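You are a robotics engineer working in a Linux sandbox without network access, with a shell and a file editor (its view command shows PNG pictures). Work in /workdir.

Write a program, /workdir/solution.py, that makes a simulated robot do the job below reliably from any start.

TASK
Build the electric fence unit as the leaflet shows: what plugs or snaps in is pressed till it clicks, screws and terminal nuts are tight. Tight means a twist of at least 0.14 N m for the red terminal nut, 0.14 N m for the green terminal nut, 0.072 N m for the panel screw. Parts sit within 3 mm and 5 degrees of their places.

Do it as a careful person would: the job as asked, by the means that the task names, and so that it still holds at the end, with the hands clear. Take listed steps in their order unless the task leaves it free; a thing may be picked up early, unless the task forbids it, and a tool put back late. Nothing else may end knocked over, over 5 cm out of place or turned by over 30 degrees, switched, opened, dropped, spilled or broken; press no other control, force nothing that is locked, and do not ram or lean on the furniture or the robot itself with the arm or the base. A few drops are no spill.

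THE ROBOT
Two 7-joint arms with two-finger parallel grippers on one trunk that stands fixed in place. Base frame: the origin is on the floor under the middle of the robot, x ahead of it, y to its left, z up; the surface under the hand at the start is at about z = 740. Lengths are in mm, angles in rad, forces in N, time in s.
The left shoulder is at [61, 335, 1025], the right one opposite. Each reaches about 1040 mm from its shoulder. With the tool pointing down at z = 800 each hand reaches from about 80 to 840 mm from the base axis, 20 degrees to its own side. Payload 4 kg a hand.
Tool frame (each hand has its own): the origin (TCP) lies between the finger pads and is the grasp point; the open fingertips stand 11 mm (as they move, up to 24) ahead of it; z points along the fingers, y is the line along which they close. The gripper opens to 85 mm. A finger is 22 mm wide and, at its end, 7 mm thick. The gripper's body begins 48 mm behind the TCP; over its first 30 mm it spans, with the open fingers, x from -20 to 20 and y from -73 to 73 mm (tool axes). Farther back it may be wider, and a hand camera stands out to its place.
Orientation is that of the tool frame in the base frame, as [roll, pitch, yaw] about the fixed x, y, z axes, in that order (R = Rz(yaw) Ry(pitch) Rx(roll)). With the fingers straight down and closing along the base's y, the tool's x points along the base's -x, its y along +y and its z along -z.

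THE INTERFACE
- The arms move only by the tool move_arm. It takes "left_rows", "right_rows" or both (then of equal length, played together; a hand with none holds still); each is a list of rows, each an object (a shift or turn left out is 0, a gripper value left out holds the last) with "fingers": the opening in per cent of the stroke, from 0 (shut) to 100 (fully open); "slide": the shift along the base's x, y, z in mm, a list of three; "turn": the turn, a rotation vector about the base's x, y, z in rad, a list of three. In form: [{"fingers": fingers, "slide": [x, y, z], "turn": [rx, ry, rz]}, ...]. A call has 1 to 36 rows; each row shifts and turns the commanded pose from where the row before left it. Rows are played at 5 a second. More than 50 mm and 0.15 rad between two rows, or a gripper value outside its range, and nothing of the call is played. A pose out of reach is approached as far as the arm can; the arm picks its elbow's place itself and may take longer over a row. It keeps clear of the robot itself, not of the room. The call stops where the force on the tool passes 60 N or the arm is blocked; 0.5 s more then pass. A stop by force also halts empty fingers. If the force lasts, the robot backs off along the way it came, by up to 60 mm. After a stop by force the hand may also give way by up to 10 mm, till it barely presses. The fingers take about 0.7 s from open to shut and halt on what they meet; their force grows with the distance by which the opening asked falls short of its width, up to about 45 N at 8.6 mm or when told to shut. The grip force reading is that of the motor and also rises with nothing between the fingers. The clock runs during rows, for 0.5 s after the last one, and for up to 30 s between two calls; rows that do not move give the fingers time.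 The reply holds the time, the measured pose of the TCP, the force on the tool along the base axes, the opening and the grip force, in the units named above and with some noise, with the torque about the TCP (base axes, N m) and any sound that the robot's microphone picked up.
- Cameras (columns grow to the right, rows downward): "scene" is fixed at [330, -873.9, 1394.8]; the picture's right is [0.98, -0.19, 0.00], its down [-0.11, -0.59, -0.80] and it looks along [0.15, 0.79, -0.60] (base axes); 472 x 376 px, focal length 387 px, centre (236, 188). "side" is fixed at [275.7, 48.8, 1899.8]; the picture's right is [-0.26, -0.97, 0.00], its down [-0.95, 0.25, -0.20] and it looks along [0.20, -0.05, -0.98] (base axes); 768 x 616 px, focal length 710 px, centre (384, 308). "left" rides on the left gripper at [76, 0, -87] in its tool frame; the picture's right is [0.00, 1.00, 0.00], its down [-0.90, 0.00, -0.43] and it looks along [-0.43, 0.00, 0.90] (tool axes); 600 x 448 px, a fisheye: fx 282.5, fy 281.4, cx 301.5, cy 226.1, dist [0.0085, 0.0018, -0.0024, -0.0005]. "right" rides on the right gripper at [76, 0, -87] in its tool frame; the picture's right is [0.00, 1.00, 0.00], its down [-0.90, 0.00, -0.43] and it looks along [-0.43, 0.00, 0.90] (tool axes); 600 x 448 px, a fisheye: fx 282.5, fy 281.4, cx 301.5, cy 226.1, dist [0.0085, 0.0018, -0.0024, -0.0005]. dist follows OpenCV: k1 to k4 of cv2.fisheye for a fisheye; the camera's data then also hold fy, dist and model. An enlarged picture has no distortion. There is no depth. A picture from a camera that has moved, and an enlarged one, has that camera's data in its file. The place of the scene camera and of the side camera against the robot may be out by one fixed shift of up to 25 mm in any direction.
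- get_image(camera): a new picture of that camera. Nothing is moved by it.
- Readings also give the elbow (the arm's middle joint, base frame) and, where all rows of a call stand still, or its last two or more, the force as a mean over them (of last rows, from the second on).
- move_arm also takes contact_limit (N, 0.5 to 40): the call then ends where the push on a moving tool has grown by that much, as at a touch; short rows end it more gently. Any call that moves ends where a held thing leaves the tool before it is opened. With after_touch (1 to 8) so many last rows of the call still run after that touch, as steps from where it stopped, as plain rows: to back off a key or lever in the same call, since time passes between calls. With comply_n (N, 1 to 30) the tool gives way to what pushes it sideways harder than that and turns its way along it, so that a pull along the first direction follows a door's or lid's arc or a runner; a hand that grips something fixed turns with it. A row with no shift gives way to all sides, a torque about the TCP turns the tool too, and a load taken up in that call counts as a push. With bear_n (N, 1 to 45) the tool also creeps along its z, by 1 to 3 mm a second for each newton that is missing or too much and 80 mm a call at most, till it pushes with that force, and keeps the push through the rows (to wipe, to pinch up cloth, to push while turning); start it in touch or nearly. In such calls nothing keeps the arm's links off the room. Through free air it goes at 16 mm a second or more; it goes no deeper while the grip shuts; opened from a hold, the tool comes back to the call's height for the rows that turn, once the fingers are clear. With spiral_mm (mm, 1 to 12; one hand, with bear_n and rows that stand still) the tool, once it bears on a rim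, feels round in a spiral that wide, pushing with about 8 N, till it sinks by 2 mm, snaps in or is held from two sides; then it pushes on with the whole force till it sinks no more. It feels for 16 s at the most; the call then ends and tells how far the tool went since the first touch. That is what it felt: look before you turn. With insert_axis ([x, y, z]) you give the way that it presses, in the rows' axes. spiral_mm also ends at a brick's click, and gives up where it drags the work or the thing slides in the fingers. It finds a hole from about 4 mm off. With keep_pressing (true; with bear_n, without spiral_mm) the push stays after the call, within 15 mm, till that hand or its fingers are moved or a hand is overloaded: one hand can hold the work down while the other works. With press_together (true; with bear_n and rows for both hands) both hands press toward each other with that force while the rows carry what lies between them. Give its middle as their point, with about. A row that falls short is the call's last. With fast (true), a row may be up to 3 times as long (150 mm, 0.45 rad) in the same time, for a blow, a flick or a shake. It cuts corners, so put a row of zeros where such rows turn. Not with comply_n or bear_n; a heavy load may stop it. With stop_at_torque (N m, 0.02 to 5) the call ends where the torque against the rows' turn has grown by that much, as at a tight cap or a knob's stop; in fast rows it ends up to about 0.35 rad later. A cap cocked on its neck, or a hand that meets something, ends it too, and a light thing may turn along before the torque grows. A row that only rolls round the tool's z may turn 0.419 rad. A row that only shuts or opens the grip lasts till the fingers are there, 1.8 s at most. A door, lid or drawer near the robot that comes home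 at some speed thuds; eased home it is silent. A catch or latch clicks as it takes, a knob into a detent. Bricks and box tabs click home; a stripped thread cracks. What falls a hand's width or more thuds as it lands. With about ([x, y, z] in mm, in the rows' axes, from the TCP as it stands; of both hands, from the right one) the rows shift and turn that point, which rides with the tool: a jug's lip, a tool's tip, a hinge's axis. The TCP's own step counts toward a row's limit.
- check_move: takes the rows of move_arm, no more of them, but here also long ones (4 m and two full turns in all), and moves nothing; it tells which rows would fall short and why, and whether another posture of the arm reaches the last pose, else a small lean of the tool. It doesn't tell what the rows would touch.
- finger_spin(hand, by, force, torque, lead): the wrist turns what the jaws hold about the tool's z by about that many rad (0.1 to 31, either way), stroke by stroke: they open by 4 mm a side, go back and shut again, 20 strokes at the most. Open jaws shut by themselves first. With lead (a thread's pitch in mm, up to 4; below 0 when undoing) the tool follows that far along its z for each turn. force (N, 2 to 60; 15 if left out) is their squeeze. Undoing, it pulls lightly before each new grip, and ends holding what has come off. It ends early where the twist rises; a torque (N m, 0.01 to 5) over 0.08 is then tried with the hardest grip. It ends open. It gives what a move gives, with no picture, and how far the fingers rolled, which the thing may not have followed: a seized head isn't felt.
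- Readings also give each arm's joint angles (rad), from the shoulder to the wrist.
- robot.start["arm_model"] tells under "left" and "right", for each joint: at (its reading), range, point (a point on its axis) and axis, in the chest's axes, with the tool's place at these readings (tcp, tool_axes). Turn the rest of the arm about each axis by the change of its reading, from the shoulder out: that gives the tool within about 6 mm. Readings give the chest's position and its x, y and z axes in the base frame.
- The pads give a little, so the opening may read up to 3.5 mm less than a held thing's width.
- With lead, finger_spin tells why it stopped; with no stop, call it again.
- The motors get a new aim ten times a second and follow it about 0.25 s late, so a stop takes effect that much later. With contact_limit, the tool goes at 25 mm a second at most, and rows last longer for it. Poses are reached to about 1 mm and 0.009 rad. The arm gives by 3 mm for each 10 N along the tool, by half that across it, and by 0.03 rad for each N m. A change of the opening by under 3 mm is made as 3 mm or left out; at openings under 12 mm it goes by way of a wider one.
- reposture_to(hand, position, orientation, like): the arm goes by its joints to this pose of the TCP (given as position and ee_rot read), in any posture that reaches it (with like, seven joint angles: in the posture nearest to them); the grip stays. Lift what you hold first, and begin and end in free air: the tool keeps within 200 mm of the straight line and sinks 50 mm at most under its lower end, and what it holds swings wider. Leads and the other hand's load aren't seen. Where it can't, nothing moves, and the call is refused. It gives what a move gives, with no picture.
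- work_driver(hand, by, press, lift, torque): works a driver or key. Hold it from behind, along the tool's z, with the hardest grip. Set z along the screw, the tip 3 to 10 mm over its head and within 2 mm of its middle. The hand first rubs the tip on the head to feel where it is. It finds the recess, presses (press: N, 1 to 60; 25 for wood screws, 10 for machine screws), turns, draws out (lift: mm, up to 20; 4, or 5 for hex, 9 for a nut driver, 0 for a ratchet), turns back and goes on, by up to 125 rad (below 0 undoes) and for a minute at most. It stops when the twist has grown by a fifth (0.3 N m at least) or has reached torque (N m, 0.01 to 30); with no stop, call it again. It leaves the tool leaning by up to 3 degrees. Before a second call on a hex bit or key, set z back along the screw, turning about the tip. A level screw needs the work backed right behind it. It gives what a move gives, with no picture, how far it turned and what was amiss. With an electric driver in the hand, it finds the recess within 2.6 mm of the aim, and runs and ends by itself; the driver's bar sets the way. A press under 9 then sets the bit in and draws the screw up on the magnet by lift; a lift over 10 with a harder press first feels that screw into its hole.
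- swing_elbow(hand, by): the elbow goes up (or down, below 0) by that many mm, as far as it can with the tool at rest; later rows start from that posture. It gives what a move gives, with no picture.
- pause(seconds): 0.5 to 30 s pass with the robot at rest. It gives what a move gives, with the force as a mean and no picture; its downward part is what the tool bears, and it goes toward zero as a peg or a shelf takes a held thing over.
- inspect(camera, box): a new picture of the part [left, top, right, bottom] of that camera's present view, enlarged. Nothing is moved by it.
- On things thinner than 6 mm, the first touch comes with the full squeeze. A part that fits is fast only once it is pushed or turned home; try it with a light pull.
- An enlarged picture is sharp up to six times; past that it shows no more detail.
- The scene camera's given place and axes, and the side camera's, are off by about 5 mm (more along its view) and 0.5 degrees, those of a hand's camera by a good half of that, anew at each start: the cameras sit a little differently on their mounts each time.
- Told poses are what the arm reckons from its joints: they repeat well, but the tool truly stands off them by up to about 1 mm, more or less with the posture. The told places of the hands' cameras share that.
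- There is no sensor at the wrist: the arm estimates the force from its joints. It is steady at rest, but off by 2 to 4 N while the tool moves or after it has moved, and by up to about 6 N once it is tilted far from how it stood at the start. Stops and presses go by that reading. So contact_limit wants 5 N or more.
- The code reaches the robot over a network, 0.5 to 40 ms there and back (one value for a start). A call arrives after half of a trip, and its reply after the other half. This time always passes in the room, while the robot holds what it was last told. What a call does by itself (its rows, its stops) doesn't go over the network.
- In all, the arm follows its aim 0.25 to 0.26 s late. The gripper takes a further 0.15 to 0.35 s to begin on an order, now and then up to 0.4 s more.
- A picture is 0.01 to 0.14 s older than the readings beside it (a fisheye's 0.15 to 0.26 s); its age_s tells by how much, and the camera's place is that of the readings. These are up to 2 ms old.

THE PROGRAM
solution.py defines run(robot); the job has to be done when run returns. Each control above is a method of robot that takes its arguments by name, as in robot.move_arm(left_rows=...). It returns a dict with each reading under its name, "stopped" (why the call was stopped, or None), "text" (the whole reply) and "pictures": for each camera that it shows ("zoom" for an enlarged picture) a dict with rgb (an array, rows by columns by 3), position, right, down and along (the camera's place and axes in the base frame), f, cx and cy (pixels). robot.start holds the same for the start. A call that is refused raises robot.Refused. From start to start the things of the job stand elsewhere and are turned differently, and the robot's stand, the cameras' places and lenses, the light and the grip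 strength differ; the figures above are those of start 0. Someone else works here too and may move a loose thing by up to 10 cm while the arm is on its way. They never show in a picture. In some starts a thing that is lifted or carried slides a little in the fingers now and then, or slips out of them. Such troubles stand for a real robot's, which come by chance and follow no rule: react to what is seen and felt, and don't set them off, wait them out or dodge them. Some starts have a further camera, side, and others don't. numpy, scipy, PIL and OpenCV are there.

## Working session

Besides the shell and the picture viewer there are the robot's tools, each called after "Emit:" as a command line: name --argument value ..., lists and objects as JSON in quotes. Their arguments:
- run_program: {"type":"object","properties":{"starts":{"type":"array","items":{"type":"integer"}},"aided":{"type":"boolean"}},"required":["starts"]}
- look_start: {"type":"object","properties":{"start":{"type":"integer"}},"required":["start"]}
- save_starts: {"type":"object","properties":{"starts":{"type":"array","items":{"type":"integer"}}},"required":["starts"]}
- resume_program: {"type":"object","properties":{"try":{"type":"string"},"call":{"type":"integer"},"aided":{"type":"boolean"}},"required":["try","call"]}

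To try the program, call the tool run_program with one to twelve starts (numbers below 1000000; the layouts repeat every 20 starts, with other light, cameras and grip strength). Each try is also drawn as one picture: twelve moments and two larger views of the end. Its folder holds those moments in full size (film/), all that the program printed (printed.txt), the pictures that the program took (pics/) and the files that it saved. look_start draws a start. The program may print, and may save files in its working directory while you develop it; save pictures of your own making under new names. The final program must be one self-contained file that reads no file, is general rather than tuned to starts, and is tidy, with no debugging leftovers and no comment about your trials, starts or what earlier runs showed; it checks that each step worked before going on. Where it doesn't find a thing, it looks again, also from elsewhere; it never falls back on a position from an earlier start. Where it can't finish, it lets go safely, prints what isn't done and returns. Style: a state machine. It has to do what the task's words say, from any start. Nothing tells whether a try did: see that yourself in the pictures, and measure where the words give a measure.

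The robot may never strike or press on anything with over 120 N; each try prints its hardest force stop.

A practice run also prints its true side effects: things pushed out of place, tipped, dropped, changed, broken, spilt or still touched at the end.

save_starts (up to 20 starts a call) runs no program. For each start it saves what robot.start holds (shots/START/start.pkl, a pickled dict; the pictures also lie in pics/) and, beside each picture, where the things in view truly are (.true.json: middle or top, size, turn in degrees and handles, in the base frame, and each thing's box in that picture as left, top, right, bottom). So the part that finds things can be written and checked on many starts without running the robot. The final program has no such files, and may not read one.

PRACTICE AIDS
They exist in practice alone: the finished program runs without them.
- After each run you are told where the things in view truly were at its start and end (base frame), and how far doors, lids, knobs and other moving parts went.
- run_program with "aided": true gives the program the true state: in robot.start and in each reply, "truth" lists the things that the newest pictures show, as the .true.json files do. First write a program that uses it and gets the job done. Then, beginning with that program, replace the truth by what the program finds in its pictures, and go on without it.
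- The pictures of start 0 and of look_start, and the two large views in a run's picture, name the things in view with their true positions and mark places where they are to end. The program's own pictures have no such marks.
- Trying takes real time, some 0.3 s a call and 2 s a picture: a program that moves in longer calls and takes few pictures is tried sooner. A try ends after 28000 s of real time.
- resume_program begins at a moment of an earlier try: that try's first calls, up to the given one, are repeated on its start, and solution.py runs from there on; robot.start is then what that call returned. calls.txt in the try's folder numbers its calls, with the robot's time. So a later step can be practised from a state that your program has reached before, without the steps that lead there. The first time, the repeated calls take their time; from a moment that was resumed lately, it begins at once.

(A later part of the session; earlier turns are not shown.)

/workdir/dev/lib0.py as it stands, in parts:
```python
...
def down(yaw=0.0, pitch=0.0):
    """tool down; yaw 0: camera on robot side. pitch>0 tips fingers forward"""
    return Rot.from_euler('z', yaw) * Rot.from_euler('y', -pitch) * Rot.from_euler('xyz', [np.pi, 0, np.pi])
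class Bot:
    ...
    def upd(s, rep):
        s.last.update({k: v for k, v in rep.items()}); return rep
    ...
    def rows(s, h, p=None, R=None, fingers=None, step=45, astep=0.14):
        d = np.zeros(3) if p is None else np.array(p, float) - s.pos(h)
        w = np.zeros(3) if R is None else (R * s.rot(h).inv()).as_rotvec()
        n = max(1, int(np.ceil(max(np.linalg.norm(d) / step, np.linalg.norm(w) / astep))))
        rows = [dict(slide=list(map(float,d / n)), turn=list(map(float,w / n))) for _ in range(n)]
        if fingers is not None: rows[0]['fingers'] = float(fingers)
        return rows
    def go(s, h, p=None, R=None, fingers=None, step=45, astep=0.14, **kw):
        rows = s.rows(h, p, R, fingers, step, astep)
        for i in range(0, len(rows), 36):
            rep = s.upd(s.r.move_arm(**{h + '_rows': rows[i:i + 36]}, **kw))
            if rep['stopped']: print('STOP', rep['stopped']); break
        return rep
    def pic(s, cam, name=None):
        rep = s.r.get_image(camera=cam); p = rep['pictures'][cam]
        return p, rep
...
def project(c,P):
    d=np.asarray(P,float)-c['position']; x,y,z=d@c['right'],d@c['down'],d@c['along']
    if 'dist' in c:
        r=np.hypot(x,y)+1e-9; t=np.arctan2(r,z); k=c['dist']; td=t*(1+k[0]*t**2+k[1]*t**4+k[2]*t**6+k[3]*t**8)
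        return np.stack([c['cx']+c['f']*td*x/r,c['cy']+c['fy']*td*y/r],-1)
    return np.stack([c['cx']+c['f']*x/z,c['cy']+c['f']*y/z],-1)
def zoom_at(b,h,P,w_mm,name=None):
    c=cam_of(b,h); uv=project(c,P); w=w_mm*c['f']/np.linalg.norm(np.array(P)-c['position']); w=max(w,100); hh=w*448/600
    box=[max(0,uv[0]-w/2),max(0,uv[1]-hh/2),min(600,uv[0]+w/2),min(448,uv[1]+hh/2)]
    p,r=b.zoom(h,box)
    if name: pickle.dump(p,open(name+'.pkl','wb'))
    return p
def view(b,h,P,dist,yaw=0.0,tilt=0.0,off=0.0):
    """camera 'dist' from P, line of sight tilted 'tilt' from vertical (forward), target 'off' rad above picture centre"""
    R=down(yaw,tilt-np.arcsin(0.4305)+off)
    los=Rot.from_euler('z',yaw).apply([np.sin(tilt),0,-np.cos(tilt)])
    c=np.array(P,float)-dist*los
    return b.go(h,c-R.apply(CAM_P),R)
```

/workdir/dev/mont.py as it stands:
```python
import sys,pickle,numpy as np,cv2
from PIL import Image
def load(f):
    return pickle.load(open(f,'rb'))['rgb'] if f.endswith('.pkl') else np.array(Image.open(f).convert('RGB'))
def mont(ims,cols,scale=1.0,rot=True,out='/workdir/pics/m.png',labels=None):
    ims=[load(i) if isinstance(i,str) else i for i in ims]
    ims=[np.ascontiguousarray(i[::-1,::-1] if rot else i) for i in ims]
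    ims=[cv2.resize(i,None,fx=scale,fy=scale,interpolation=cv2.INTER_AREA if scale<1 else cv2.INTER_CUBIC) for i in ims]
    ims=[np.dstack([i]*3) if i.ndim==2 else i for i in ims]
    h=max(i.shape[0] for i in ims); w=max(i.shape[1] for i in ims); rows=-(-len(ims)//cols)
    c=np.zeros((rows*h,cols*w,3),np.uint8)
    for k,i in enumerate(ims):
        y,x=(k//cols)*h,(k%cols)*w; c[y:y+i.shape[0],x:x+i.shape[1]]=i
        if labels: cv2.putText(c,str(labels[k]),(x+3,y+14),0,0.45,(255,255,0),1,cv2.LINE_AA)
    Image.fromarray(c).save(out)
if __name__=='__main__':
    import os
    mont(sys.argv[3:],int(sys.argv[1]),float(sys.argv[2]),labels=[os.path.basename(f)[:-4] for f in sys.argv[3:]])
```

View /workdir/pics/m1.png

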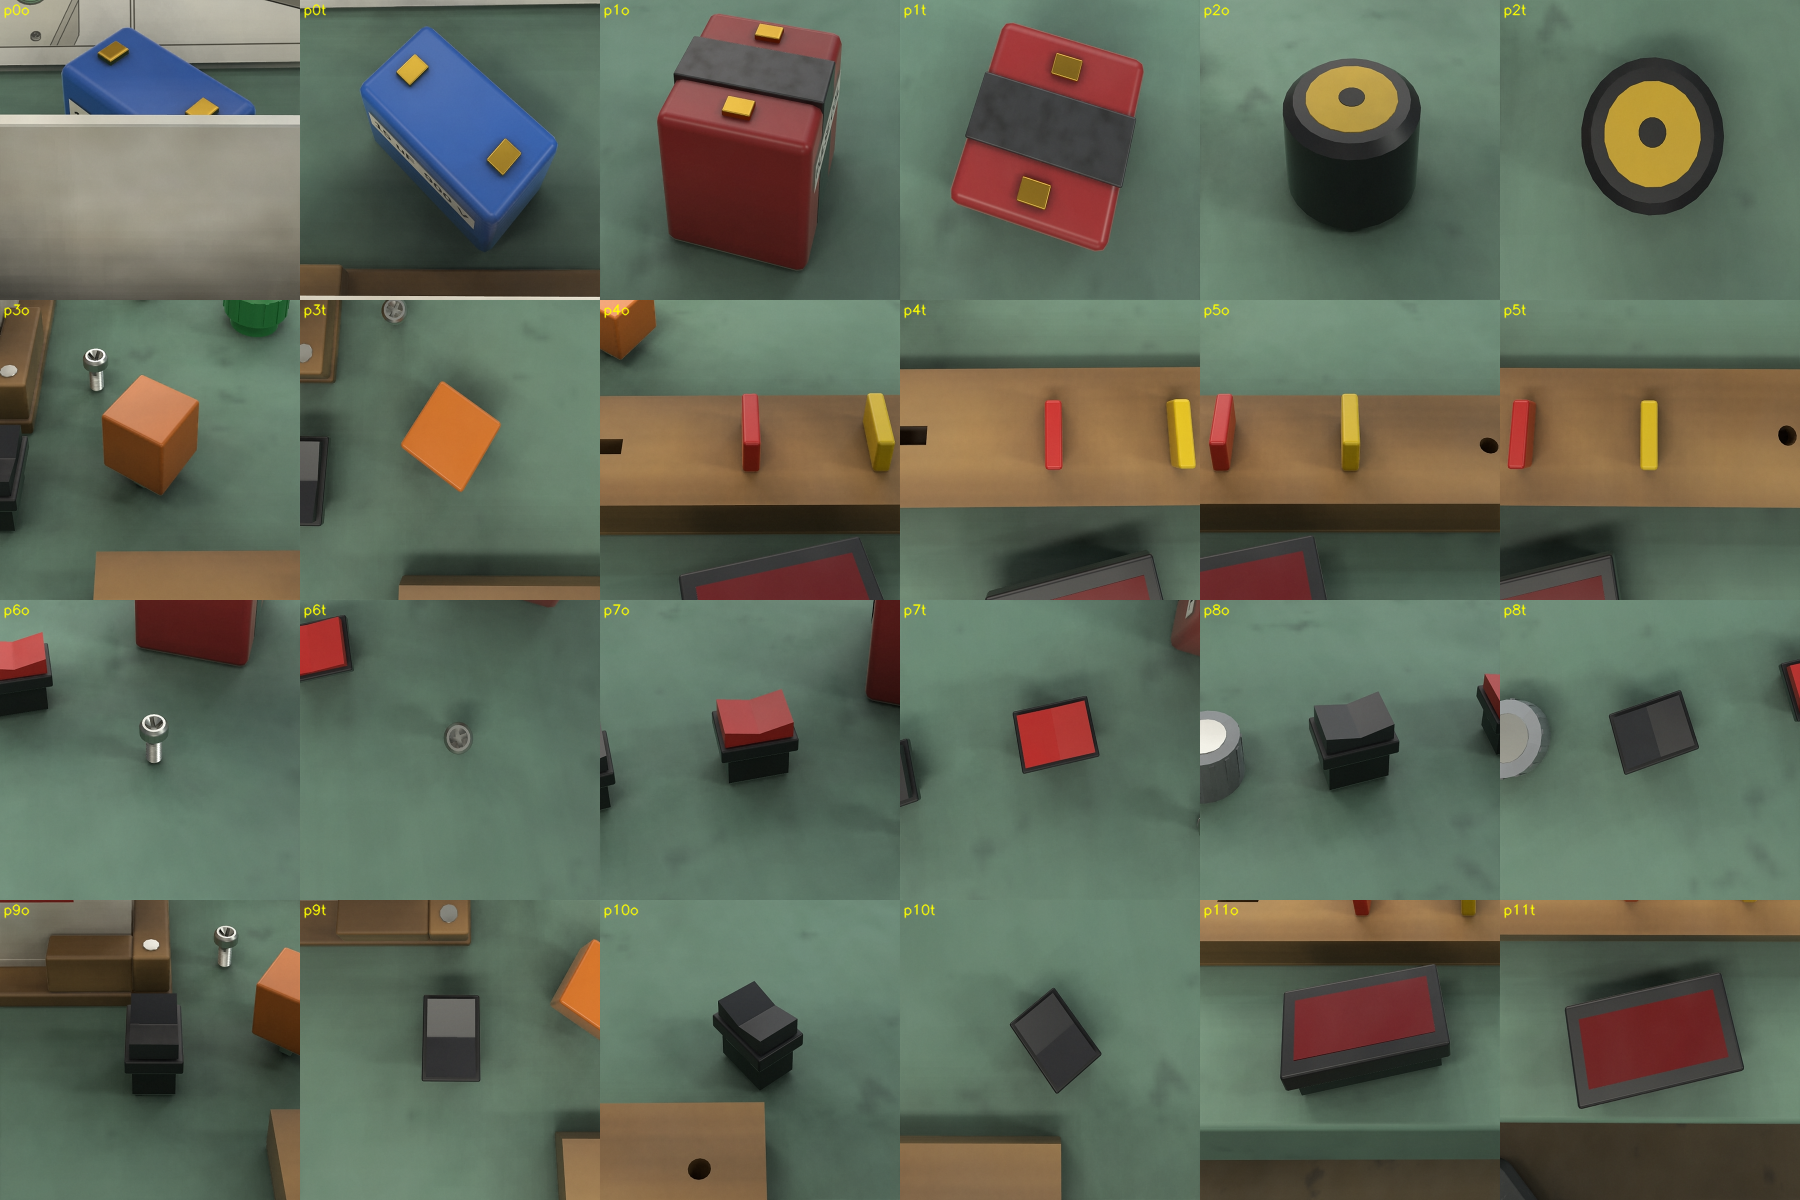

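View /workdir/pics/m2.png

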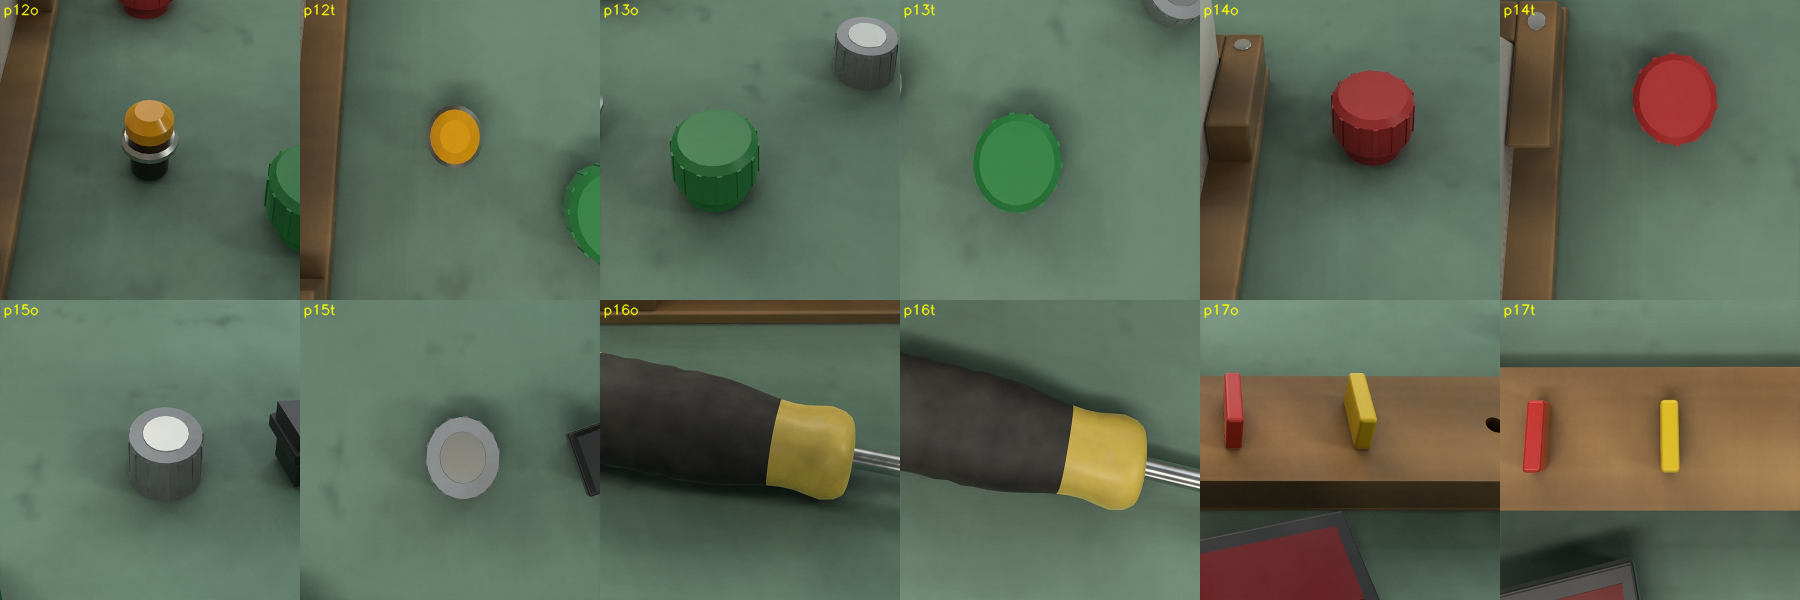

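View /workdir/pics/m3.png

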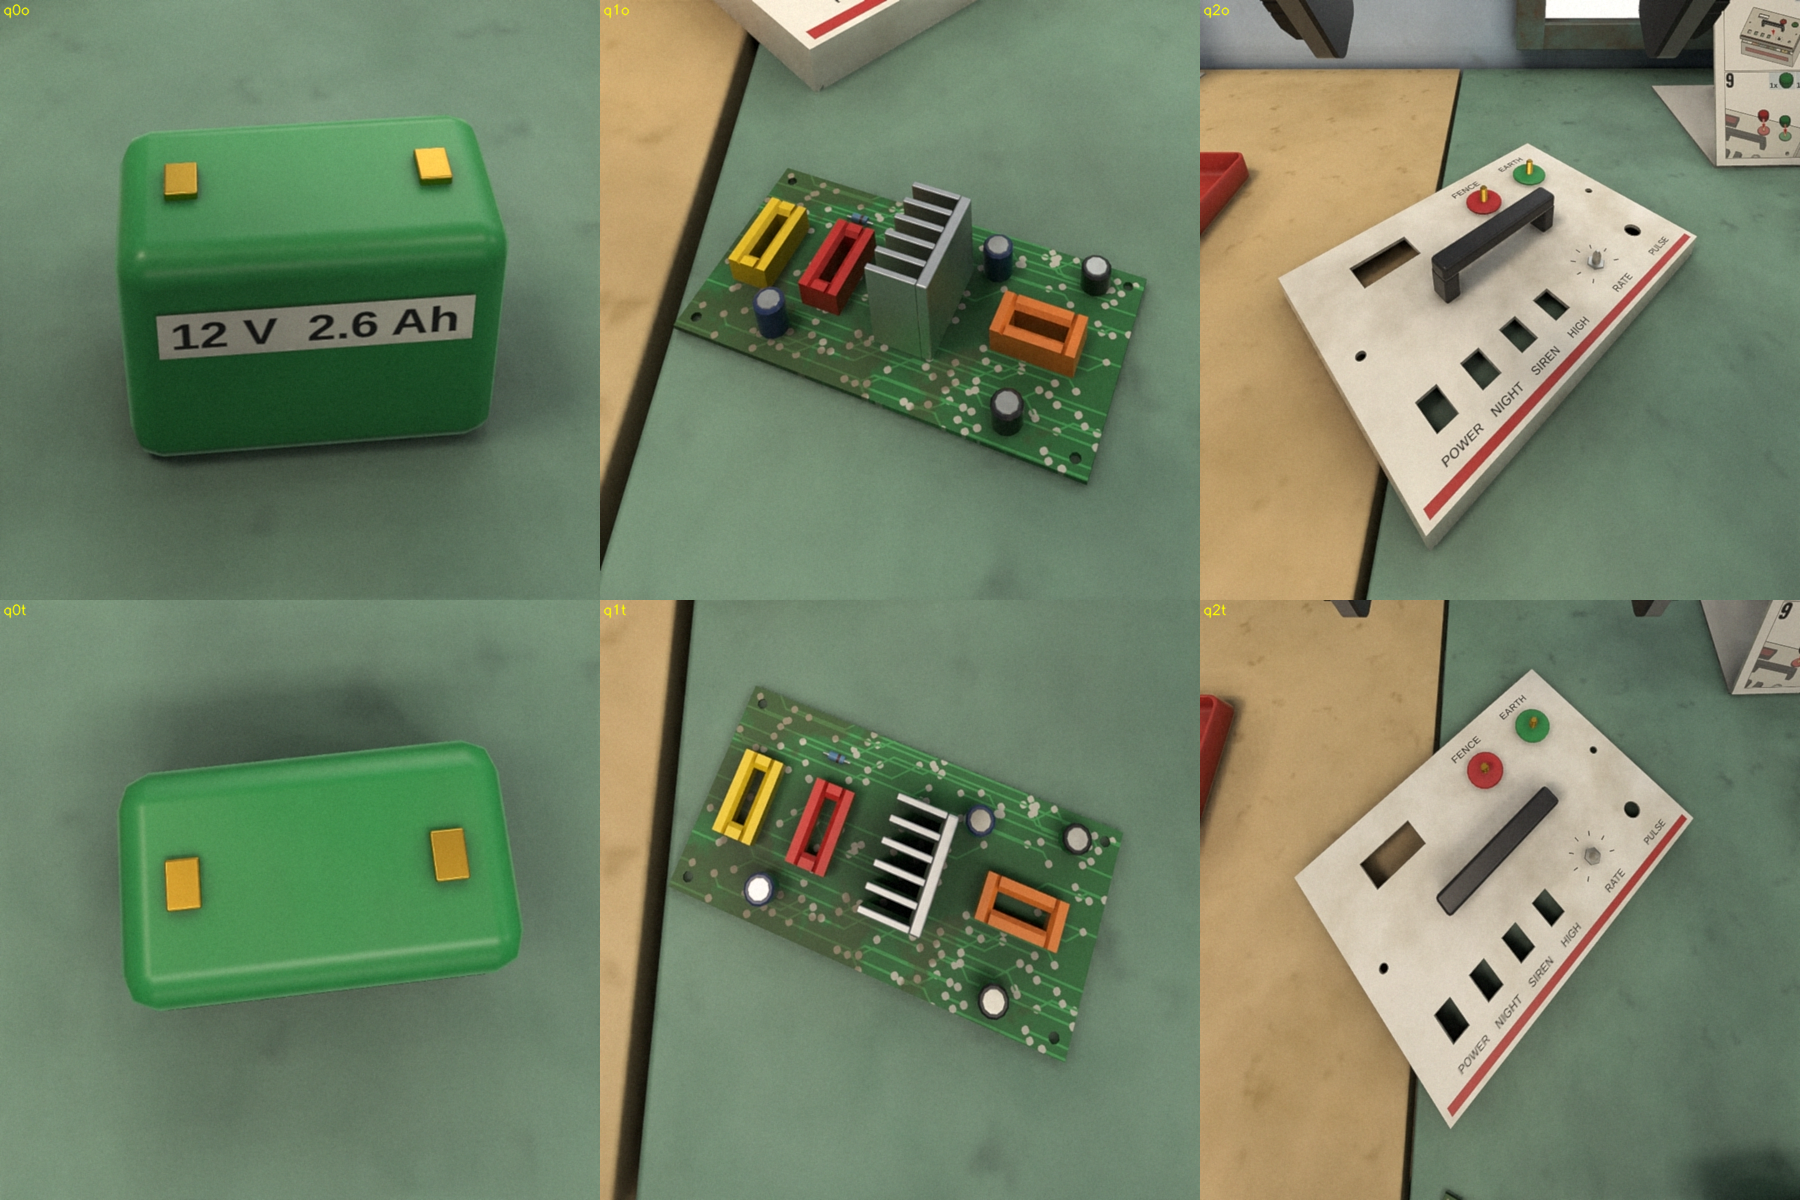

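```bash
cd /workdir; cat > dev/ortho.py <<'E'
import sys,pickle,numpy as np,cv2
sys.path.insert(0,'/workdir/dev')
from lib0 import project
from mont import mont
def ortho(c,x0,x1,y0,y1,z,res):
    X,Y=np.meshgrid(np.arange(x1,x0,-res),np.arange(y1,y0,-res),indexing='ij')
    P=np.stack([X,Y,np.full_like(X,z,float)],-1).astype(float)
    uv=project(c,P).astype(np.float32)
    return cv2.remap(c['rgb'],uv[...,0]-.5,uv[...,1]-.5,cv2.INTER_LINEAR)
if __name__=='__main__':
    ims=[]
    for s in range(20):
        d=pickle.load(open(f'shots/{s}/start.pkl','rb'))
        im=ortho(d['pictures']['side'],200,1100,-700,750,750,3.2)
        ims.append(im)
    mont(ims,4,1,False,labels=list(range(20)))
E
python3 dev/ortho.py
```

```text
(no output)
```

View /workdir/pics/m.png

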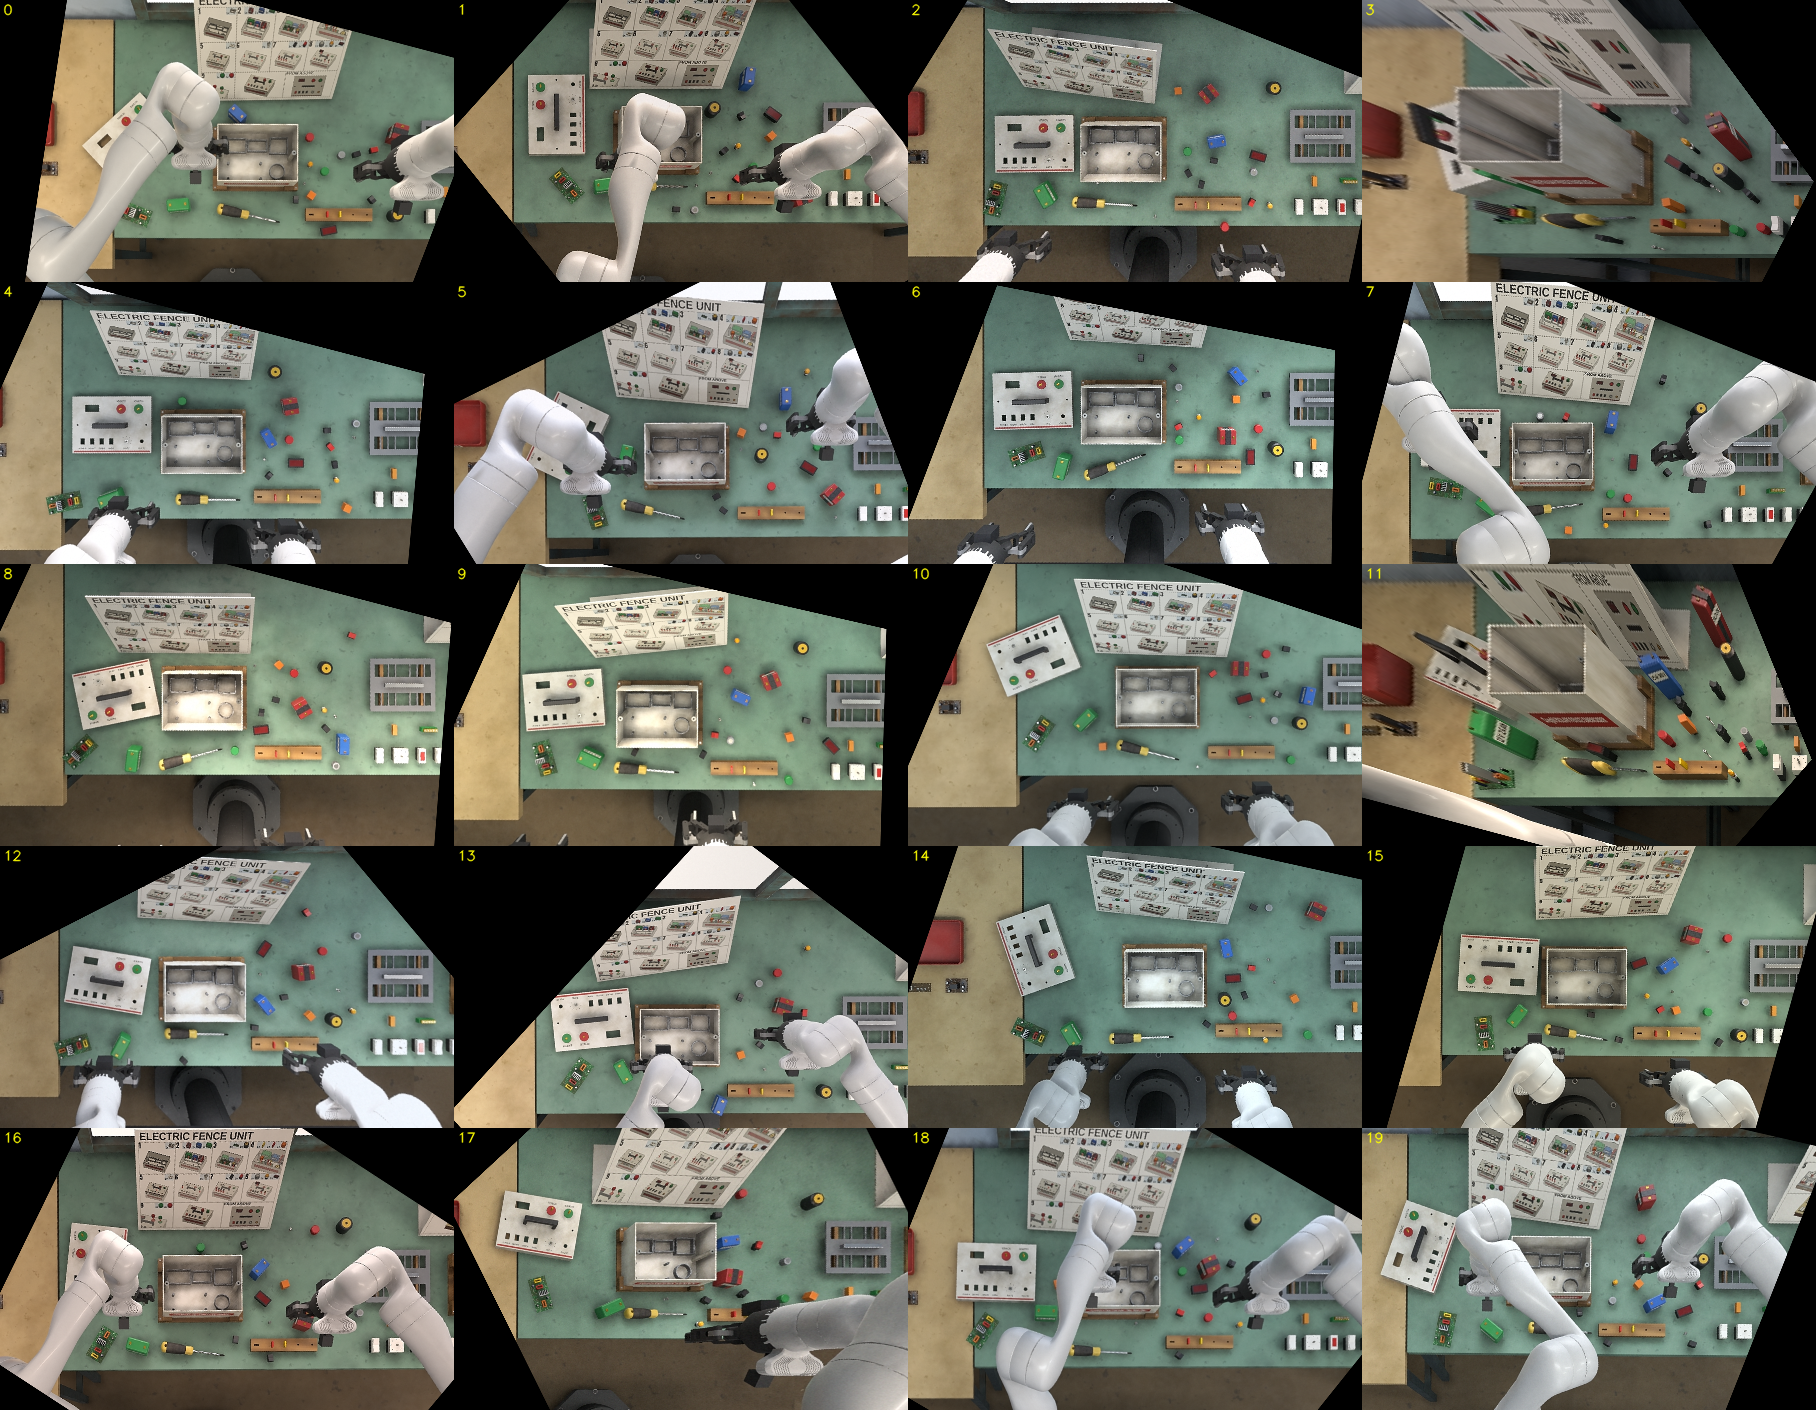

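```bash
cd /workdir
cat dev/lib0.py > solution.py; cat >> solution.py <<'E'
def rd(b,h,r,tag=''):
    print(tag,r['time'],r[h+'_position'],r[h+'_ee_rot'],r[h+'_force'],r[h+'_grip_width'],r[h+'_grasp_force'])
def still(b,h,n=1):
    return b.upd(b.r.move_arm(**{h+'_rows':[{}]*n}))
def run(robot):
    print('T0',time.time())
    b=Bot(robot)
    H=np.array([590,-40,780.]) if abs(robot.start['left_position'][0]-531.4)<1 else np.array([640,110,780.])
    b.go('left',[450,400,1050])
    h='right'
    r=b.go(h,[550,-100,1000],down()); rd(b,h,r,'go')
    for i in range(2): rd(b,h,b.upd(robot.pause(seconds=0.5)),'pause')
    for d in ([0.3,0,0],[0.3,0,0],[0.3,0,0],[-0.3,0,0],[-0.3,0,0],[0,0.3,0],[0,0.3,0],[0,-0.3,0],[0,-0.3,0],[0,0,-0.3],[0,0,-0.3],[0,0,0],[0,0,0]):
        rd(b,h,b.upd(robot.move_arm(right_rows=[dict(slide=d)])),str(d))
    for d in ([0.004,0,0],[0.004,0,0],[-0.004,0,0],[0,0.004,0],[0,-0.004,0],[0,0,0.004],[0,0,0.004],[0,0,-0.004]):
        rd(b,h,b.upd(robot.move_arm(right_rows=[dict(turn=d)])),str(d))
    r=robot.check_move(right_rows=[dict(slide=[400,0,0]),dict(slide=[-400,0,0],turn=[0,0,1.5])]); print(r)
    r=robot.check_move(right_rows=[dict(slide=[40,0,0])]); print(r)
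    k=0
    for h,sg in (('right',-1),('left',1)):
        for yaw,tilt,dist in [(0,0.3,300),(0,0.0,260),(0,0.65,300),(1.57,0.0,280),(1.57,0.55,300),(3.14,0.1,280),(3.14,0.45,300),(4.4,0.3,300),(2.4,0.3,300),(0.8,0.3,300)]:
            view(b,h,H,dist,sg*yaw,tilt,0.25); r=still(b,h,2); rd(b,h,r,'view')
            p=zoom_at(b,h,H,300); pickle.dump(dict(pic=p,rd={a:v for a,v in r.items() if a not in('pictures','truth')}),open(f'c{h[0]}{k:02d}.pk','wb'))
            if tilt<0.2:
                p,_=b.pic(h); pickle.dump(dict(pic=p,rd={a:v for a,v in r.items() if a not in('pictures','truth')}),open(f'f{h[0]}{k:02d}.pk','wb'))
            k+=1
        b.go(h,[450,sg*400,1050],down())
    # gripper silhouettes
    b.go('right',[520,-150,900],down(-np.pi/2))
    R=Rot.from_euler('x',-1.1)*down(-np.pi/2)
    b.go('right',[520,-150,900],down(0))
    b.go('right',[520,-150,920],down(-np.pi/2))
    print(robot.check_move(left_rows=b.rows('left',[520,130,1000],Rot.from_euler('x',-1.1)*down(-np.pi/2),step=1000,astep=10)))
    print('T1',time.time())
E
```

```text
(no output)
```

Emit:
run_program --starts '[0,1]'

```text
start 0: the program ran to its end; ended at 107 s after 99 calls; force stops 0; side effects: none; picture: runs/007_start0/film.png
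truly, at the start (base frame, mm): battery pack middle [439.0, 191.0, 767.0], turned 95.0 degrees; pulse capacitor middle [723.0, 9.0, 764.0], turned 47.0 degrees; pulse transformer middle [665.0, -491.0, 766.0], turned -16.0 degrees; round siren middle [413.0, -490.0, 758.0], turned -80.0 degrees; control board middle [418.0, 337.0, 756.0], turned 69.0 degrees; fence unit panel middle [648.0, 346.0, 766.0], turned -47.0 degrees; plug-in relay middle [474.0, -225.0, 754.0], turned -34.0 degrees; red fuse middle [415.0, -275.0, 759.0], turned -90.0 degrees; yellow fuse middle [415.0, -315.0, 759.0], turned -90.0 degrees; panel screw middle [594.0, -470.0, 748.0], turned -163.0 degrees; rocker switch middle [619.0, -423.0, 752.0], turned 12.0 degrees; rocker switch middle [606.0, -368.0, 752.0], turned -163.0 degrees; rocker switch middle [462.0, -178.0, 752.0], turned -90.0 degrees; rocker switch middle [463.0, -418.0, 752.0], turned 128.0 degrees; voltage display middle [365.0, -282.0, 750.0], turned 102.0 degrees; pulse lamp middle [573.0, -222.0, 752.0], turned 73.0 degrees
truly, at the end (base frame, mm): battery pack middle [439.0, 191.0, 767.0], turned 95.0 degrees; pulse capacitor middle [723.0, 9.0, 764.0], turned 47.0 degrees; pulse transformer middle [665.0, -491.0, 766.0], turned -16.0 degrees; round siren middle [413.0, -490.0, 758.0], turned -80.0 degrees; control board middle [418.0, 337.0, 756.0], turned 69.0 degrees; fence unit panel middle [648.0, 346.0, 766.0], turned -47.0 degrees; plug-in relay middle [474.0, -225.0, 754.0], turned -34.0 degrees; red fuse middle [415.0, -275.0, 759.0], turned -90.0 degrees; yellow fuse middle [415.0, -315.0, 759.0], turned -90.0 degrees; panel screw middle [594.0, -470.0, 748.0], turned -163.0 degrees; rocker switch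 middle [619.0, -423.0, 752.0], turned 12.0 degrees; rocker switch middle [606.0, -368.0, 752.0], turned -163.0 degrees; rocker switch middle [462.0, -178.0, 752.0], turned -90.0 degrees; rocker switch middle [463.0, -418.0, 752.0], turned 128.0 degrees; voltage display middle [365.0, -282.0, 750.0], turned 102.0 degrees; pulse lamp middle [573.0, -222.0, 752.0], turned 73.0 degrees
right hand would fall short: row 1, 2 (row 1: joint 4 at its end (1 is at the shoulder); short by 251.0 mm and 0.0 rad; another posture of the arm reaches the last pose)', 'right hand would fall short': 'row 1, 2 (row 1: joint 4 at its end (1 is at the shoulder); short by 251.0 mm and 0.0 rad; another posture of the arm reaches the last pose)', 'pictures': {}}
{'stopped': None, 'text': 'every row is in reach', 'every row is in reach': '', 'pictures': {}}
view 25.0 [585.3, -39.9, 988.0] [3.137, 0.105, 3.137] [0.2, 0.1, -0.2] 85.2 0.1
view 27.5 [643.3, -40.4, 943.2] [3.14, -0.174, 3.138] [-1.7, 0.5, 0.1] 85.2 0.0
view 31.1 [514.7, -40.2, 974.0] [3.141, 0.456, -3.14] [0.5, 0.7, 0.7] 85.2 0.0
view 35.0 [590.6, -97.1, 960.2] [-3.136, -0.197, 1.571] [-1.0, -0.5, -0.4] 85.2 0.1
view 37.7 [589.7, 12.2, 979.3] [3.138, 0.34, 1.577] [0.2, 0.4, -0.6] 85.2 0.0
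view 41.6 [550.3, -41.2, 965.5] [-3.14, -0.096, 0.002] [-0.3, 0.8, -0.5] 85.2 0.1
view 44.6 [615.9, -39.9, 982.9] [3.142, 0.211, 0.004] [-1.3, -0.3, -1.9] 85.2 0.0
view 48.1 [591.4, -43.7, 987.5] [3.14, 0.11, -1.262] [-0.1, 0.0, 0.3] 85.2 0.1
view 52.6 [592.8, -37.6, 987.8] [-3.137, 0.101, 0.74] [-1.9, -0.5, -0.1] 85.2 0.0
view 56.5 [586.9, -37.5, 987.2] [3.136, 0.106, 2.339] [-0.1, 0.6, -1.9] 85.2 0.0
view 63.2 [585.8, -39.6, 987.6] [3.14, 0.105, 3.14] [0.2, -0.5, -0.8] 85.2 0.1
view 65.5 [624.5, -39.6, 957.6] [-3.138, -0.075, -3.141] [0.2, -0.6, -1.6] 85.2 0.0
view 69.0 [514.1, -39.7, 973.6] [-3.138, 0.45, -3.142] [-0.1, -1.2, -0.9] 85.2 0.1
view 72.8 [590.2, 17.2, 960.6] [3.134, -0.192, -1.571] [-0.3, -0.7, -2.3] 85.2 0.1
view 75.6 [589.5, -58.6, 974.4] [-3.141, 0.173, -1.575] [-0.1, 0.1, -1.5] 85.2 0.0
view 79.6 [551.4, -38.5, 964.1] [-3.142, -0.091, 0.002] [1.1, -1.3, -1.3] 85.2 0.1
view 82.3 [598.3, -39.6, 977.7] [-3.14, 0.128, -0.002] [-0.3, -0.8, -1.5] 85.2 0.1
view 85.8 [591.4, -37.3, 987.8] [-3.14, 0.103, 1.257] [-1.0, -0.9, -1.5] 85.2 0.0
view 90.3 [592.6, -42.7, 987.8] [3.137, 0.106, -0.738] [0.5, -0.3, -0.9] 85.2 0.1
view 94.2 [588.2, -43.4, 987.3] [3.14, 0.11, -2.344] [0.1, -1.7, -1.3] 85.2 0.1
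{'stopped': None, 'text': 'left hand would fall short: row 1 (row 1: joint 6, 7 at its end (1 is at the shoulder); short by 52.0 mm and 0.332 rad; another posture of the arm reaches the last pose)', 'left hand would fall short': 'row 1 (row 1: joint 6, 7 at its end (1 is at the shoulder); short by 52.0 mm and 0.332 rad; another posture of the arm reaches the last pose)', 'pictures': {}}
T1 1798097775.3577378

start 1: the program ran to its end; ended at 99 s after 99 calls; force stops 0; side effects: none; picture: runs/007_start1/film.png
truly, at the start (base frame, mm): battery pack middle [499.0, 264.0, 767.0], turned -82.0 degrees; pulse capacitor middle [833.0, -180.0, 764.0], turned 172.0 degrees; pulse transformer middle [460.0, -341.0, 766.0], turned -73.0 degrees; round siren middle [740.0, -75.0, 758.0], turned 100.0 degrees; control board middle [506.0, 382.0, 756.0], turned 42.0 degrees; fence unit panel middle [726.0, 414.0, 766.0], turned 1.0 degrees; plug-in relay middle [656.0, -257.0, 754.0], turned 134.0 degrees; red fuse middle [465.0, -125.0, 759.0], turned -90.0 degrees; yellow fuse middle [465.0, -165.0, 759.0], turned -90.0 degrees; panel screw middle [504.0, -27.0, 748.0], turned 10.0 degrees; panel screw middle [544.0, -72.0, 748.0], turned -37.0 degrees; rocker switch middle [524.0, -153.0, 752.0], turned 140.0 degrees; rocker switch middle [428.0, 38.0, 752.0], turned -4.0 degrees; rocker switch middle [722.0, -167.0, 752.0], turned -62.0 degrees; rocker switch middle [612.0, -112.0, 752.0], turned 41.0 degrees; voltage display middle [727.0, -265.0, 750.0], turned -126.0 degrees
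truly, at the end (base frame, mm): battery pack middle [499.0, 264.0, 767.0], turned -82.0 degrees; pulse capacitor middle [833.0, -180.0, 764.0], turned 172.0 degrees; pulse transformer middle [460.0, -341.0, 766.0], turned -73.0 degrees; round siren middle [740.0, -75.0, 758.0], turned 100.0 degrees; control board middle [506.0, 382.0, 756.0], turned 42.0 degrees; fence unit panel middle [726.0, 414.0, 766.0], turned 1.0 degrees; plug-in relay middle [656.0, -257.0, 754.0], turned 134.0 degrees; red fuse middle [465.0, -125.0, 759.0], turned -90.0 degrees; yellow fuse middle [465.0, -165.0, 759.0], turned -90.0 degrees; panel screw middle [504.0, -27.0, 748.0], turned 10.0 degrees; panel screw middle [544.0, -72.0, 748.0], turned -37.0 degrees; rocker switch middle [524.0, -153.0, 752.0], turned 140.0 degrees; rocker switch middle [428.0, 38.0, 752.0], turned -4.0 degrees; rocker switch middle [722.0, -167.0, 752.0], turned -62.0 degrees; rocker switch middle [612.0, -112.0, 752.0], turned 41.0 degrees; voltage display middle [727.0, -265.0, 750.0], turned -126.0 degrees
ed': None, 'text': 'right hand would fall short: row 1, 2 (row 1: joint 4 at its end (1 is at the shoulder); short by 251.0 mm and 0.0 rad; another posture of the arm reaches the last pose)', 'right hand would fall short': 'row 1, 2 (row 1: joint 4 at its end (1 is at the shoulder); short by 251.0 mm and 0.0 rad; another posture of the arm reaches the last pose)', 'pictures': {}}
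{'stopped': None, 'text': 'every row is in reach', 'every row is in reach': '', 'pictures': {}}
view 23.0 [628.9, 92.8, 987.9] [3.133, 0.098, 3.136] [-1.4, 0.3, 0.3] 85.1 0.1
view 24.7 [628.9, 92.9, 986.9] [3.133, 0.098, 3.138] [-0.8, 0.2, 0.5] 85.1 0.0
view 27.6 [564.9, 109.5, 974.2] [-3.14, 0.457, -3.14] [-1.6, 2.0, 1.1] 85.1 0.0
view 31.7 [640.8, 51.8, 959.9] [3.14, -0.201, 1.572] [-0.5, -0.2, -0.3] 85.1 0.0
view 33.9 [639.7, 75.4, 964.0] [3.138, -0.082, 1.571] [-0.9, -0.3, 0.9] 85.1 0.1
view 37.7 [599.9, 110.1, 965.2] [3.14, -0.094, 0.0] [-1.1, 0.1, 0.6] 85.1 0.1
view 40.1 [609.6, 109.6, 967.2] [-3.14, -0.052, 0.0] [-1.9, -0.5, -0.1] 85.1 0.0
view 42.3 [610.1, 108.3, 967.7] [-3.133, -0.047, -0.066] [-1.7, 0.0, 0.4] 85.1 0.0
view 44.3 [610.2, 107.6, 968.5] [-3.133, -0.047, -0.035] [-0.1, 0.1, -0.5] 85.1 0.0
view 46.8 [610.7, 106.9, 968.9] [-3.138, -0.045, 0.103] [-0.1, 1.7, 0.8] 85.1 0.1
view 55.8 [636.5, 110.3, 987.1] [3.14, 0.105, -3.14] [-1.0, 0.7, 0.8] 85.1 0.0
view 58.5 [682.2, 110.2, 952.7] [3.141, -0.117, -3.138] [0.1, 0.3, 0.8] 85.1 0.1
view 61.6 [564.4, 110.2, 973.7] [-3.14, 0.448, -3.141] [1.1, 1.8, 0.8] 85.1 0.0
view 65.5 [640.1, 167.7, 960.2] [-3.142, -0.194, -1.576] [0.0, 1.8, 0.6] 85.1 0.0
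view 68.5 [639.2, 56.0, 979.5] [3.141, 0.346, -1.571] [-0.5, 0.9, 0.0] 85.1 0.1
view 72.3 [601.2, 111.1, 965.8] [-3.14, -0.094, 0.002] [0.7, 0.9, 0.4] 85.1 0.0
view 75.2 [656.3, 110.2, 980.3] [3.14, 0.162, -0.007] [1.0, 1.4, 1.0] 85.1 0.1
view 78.6 [640.8, 114.0, 988.5] [-3.14, 0.108, 1.259] [-0.9, 1.1, 0.5] 85.1 0.0
view 83.1 [642.8, 107.8, 988.4] [3.138, 0.107, -0.74] [-0.6, 0.7, 0.2] 85.1 0.0
view 87.1 [636.6, 106.5, 987.9] [-3.14, 0.105, -2.342] [0.5, 2.1, 1.1] 85.1 0.1
{'stopped': None, 'text': 'left hand would fall short: row 1 (row 1: joint 6, 7 at its end (1 is at the shoulder); short by 52.0 mm and 0.332 rad; another posture of the arm reaches the last pose)', 'left hand would fall short': 'row 1 (row 1: joint 6, 7 at its end (1 is at the shoulder); short by 52.0 mm and 0.332 rad; another posture of the arm reaches the last pose)', 'pictures': {}}
T1 1798097771.1493053
```

```bash
cd /workdir; ls -d runs/*; cat runs/007_start0/printed.txt | cut -c1-900; grep -h '^T[01]' runs/00[78]_start*/printed.txt
```

```text
runs/002_start1
runs/003_start0
runs/004_start0
runs/005_start0
runs/006_start0
runs/007_start0
runs/007_start1
T0 1798097600.481273
go 4.7 [550.0, -101.2, 1000.3] [3.14, 0.002, 3.142] [0.4, -0.9, -0.8] 85.2 0.0
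pause 5.7 [549.9, -101.3, 1000.4] [3.14, 0.0, 3.142] [0.4, -0.9, -0.9] 85.2 0.2
pause 6.8 [549.9, -101.3, 1000.3] [3.14, 0.0, 3.142] [0.4, -0.8, -0.9] 85.2 0.0
[0.3, 0, 0] 8.2 [550.3, -100.4, 1000.5] [3.14, 0.0, 3.142] [-0.5, -0.6, -1.2] 85.2 0.1
[0.3, 0, 0] 9.0 [550.2, -100.4, 1000.4] [3.14, 0.0, 3.142] [-0.5, -0.7, -1.2] 85.2 0.0
[0.3, 0, 0] 9.7 [551.2, -100.6, 1000.5] [3.14, 0.0, 3.142] [-1.0, 0.1, -0.2] 85.2 0.1
[-0.3, 0, 0] 10.4 [551.1, -100.6, 1000.5] [3.14, 0.0, 3.142] [-0.9, 0.2, -0.1] 85.2 0.1
[-0.3, 0, 0] 11.2 [550.2, -100.2, 1000.3] [3.14, 0.002, 3.142] [-0.9, -0.5, -0.4] 85.2 0.0
[0, 0.3, 0] 11.9 [550.2, -100.2, 1000.3] [3.14, 0.0, 3.142] [-0.9, -0.5, -0.4] 85.2 0.1
[0, 0.3, 0] 12.6 [550.2, -100.2, 1000.3] [3.14, 0.0, 3.142] [-0.9, -0.5, -0.4] 85.2 0.1
[0, -0.3, 0] 13.3 [550.2, -100.2, 1000.3] [3.14, 0.0, 3.142] [-0.9, -0.5, -0.4] 85.2 0.0
[0, -0.3, 0] 14.1 [550.2, -100.2, 1000.3] [3.14, 0.0, 3.142] [-0.8, -0.5, -0.5] 85.2 0.0
[0, 0, -0.3] 14.8 [550.2, -100.2, 1000.3] [3.14, 0.0, 3.142] [-0.9, -0.6, -0.4] 85.2 0.0
[0, 0, -0.3] 15.5 [550.1, -100.1, 999.5] [3.14, 0.0, 3.142] [-0.6, -1.4, -0.5] 85.2 0.0
[0, 0, 0] 16.3 [550.1, -100.0, 999.4] [3.14, 0.0, 3.142] [-0.6, -1.3, -0.4] 85.2 0.0
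[0, 0, 0] 17.0 [550.1, -100.1, 999.5] [3.14, 0.0, 3.142] [-0.6, -1.3, -0.4] 85.2 0.0
[0.004, 0, 0] 17.7 [550.1, -100.0, 999.5] [3.14, 0.0, 3.142] [-0.6, -1.4, -0.4] 85.2 0.1
[0.004, 0, 0] 18.5 [549.9, -100.2, 999.2] [3.133, 0.002, -3.141] [-0.5, -0.4, -1.0] 85.2 0.0
[-0.004, 0, 0] 19.2 [550.4, -100.4, 1000.0] [3.14, 0.002, 3.141] [0.3, -2.2, -1.4] 85.2 0.0
[0, 0.004, 0] 19.9 [550.2, -100.6, 999.9] [3.138, -0.009, -3.142] [0.0, -0.7, -0.4] 85.2 0.1
[0, -0.004, 0] 20.6 [550.5, -100.5, 999.8] [3.14, 0.0, 3.142] [-0.5, -0.4, -1.4] 85.2 0.1
[0, 0, 0.004] 21.4 [550.3, -100.5, 999.9] [3.14, 0.0, 3.142] [-0.5, -0.3, -1.4] 85.2 0.1
[0, 0, 0.004] 22.1 [550.4, -100.5, 1000.0] [3.14, 0.0, -3.133] [-0.3, 0.6, -0.7] 85.2 0.1
[0, 0, -0.004] 22.8 [550.4, -100.5, 999.8] [3.14, 0.0, -3.133] [-0.1, 0.5, -0.7] 85.2 0.1
{'stopped': None, 'text': 'right hand would fall short: row 1, 2 (row 1: joint 4 at its end (1 is at the shoulder); short by 251.0 mm and 0.0 rad; another posture of the arm reaches the last pose)', 'right hand would fall short': 'row 1, 2 (row 1: joint 4 at its end (1 is at the shoulder); short by 251.0 mm and 0.0 rad; another posture of the arm reaches the last pose)', 'pictures': {}}
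{'stopped': None, 'text': 'every row is in reach', 'every row is in reach': '', 'pictures': {}}
view 25.0 [585.3, -39.9, 988.0] [3.137, 0.105, 3.137] [0.2, 0.1, -0.2] 85.2 0.1
view 27.5 [643.3, -40.4, 943.2] [3.14, -0.174, 3.138] [-1.7, 0.5, 0.1] 85.2 0.0
view 31.1 [514.7, -40.2, 974.0] [3.141, 0.456, -3.14] [0.5, 0.7, 0.7] 85.2 0.0
view 35.0 [590.6, -97.1, 960.2] [-3.136, -0.197, 1.571] [-1.0, -0.5, -0.4] 85.2 0.1
view 37.7 [589.7, 12.2, 979.3] [3.138, 0.34, 1.577] [0.2, 0.4, -0.6] 85.2 0.0
view 41.6 [550.3, -41.2, 965.5] [-3.14, -0.096, 0.002] [-0.3, 0.8, -0.5] 85.2 0.1
view 44.6 [615.9, -39.9, 982.9] [3.142, 0.211, 0.004] [-1.3, -0.3, -1.9] 85.2 0.0
view 48.1 [591.4, -43.7, 987.5] [3.14, 0.11, -1.262] [-0.1, 0.0, 0.3] 85.2 0.1
view 52.6 [592.8, -37.6, 987.8] [-3.137, 0.101, 0.74] [-1.9, -0.5, -0.1] 85.2 0.0
view 56.5 [586.9, -37.5, 987.2] [3.136, 0.106, 2.339] [-0.1, 0.6, -1.9] 85.2 0.0
view 63.2 [585.8, -39.6, 987.6] [3.14, 0.105, 3.14] [0.2, -0.5, -0.8] 85.2 0.1
view 65.5 [624.5, -39.6, 957.6] [-3.138, -0.075, -3.141] [0.2, -0.6, -1.6] 85.2 0.0
view 69.0 [514.1, -39.7, 973.6] [-3.138, 0.45, -3.142] [-0.1, -1.2, -0.9] 85.2 0.1
view 72.8 [590.2, 17.2, 960.6] [3.134, -0.192, -1.571] [-0.3, -0.7, -2.3] 85.2 0.1
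view 75.6 [589.5, -58.6, 974.4] [-3.141, 0.173, -1.575] [-0.1, 0.1, -1.5] 85.2 0.0
view 79.6 [551.4, -38.5, 964.1] [-3.142, -0.091, 0.002] [1.1, -1.3, -1.3] 85.2 0.1
view 82.3 [598.3, -39.6, 977.7] [-3.14, 0.128, -0.002] [-0.3, -0.8, -1.5] 85.2 0.1
view 85.8 [591.4, -37.3, 987.8] [-3.14, 0.103, 1.257] [-1.0, -0.9, -1.5] 85.2 0.0
view 90.3 [592.6, -42.7, 987.8] [3.137, 0.106, -0.738] [0.5, -0.3, -0.9] 85.2 0.1
view 94.2 [588.2, -43.4, 987.3] [3.14, 0.11, -2.344] [0.1, -1.7, -1.3] 85.2 0.1
{'stopped': None, 'text': 'left hand would fall short: row 1 (row 1: joint 6, 7 at its end (1 is at the shoulder); short by 52.0 mm and 0.332 rad; another posture of the arm reaches the last pose)', 'left hand would fall short': 'row 1 (row 1: joint 6, 7 at its end (1 is at the shoulder); short by 52.0 mm and 0.332 rad; another posture of the arm reaches the last pose)', 'pictures': {}}
T1 1798097775.3577378
T0 1798097600.481273
T1 1798097775.3577378
T0 1798097600.2691135
T1 1798097771.1493053
```

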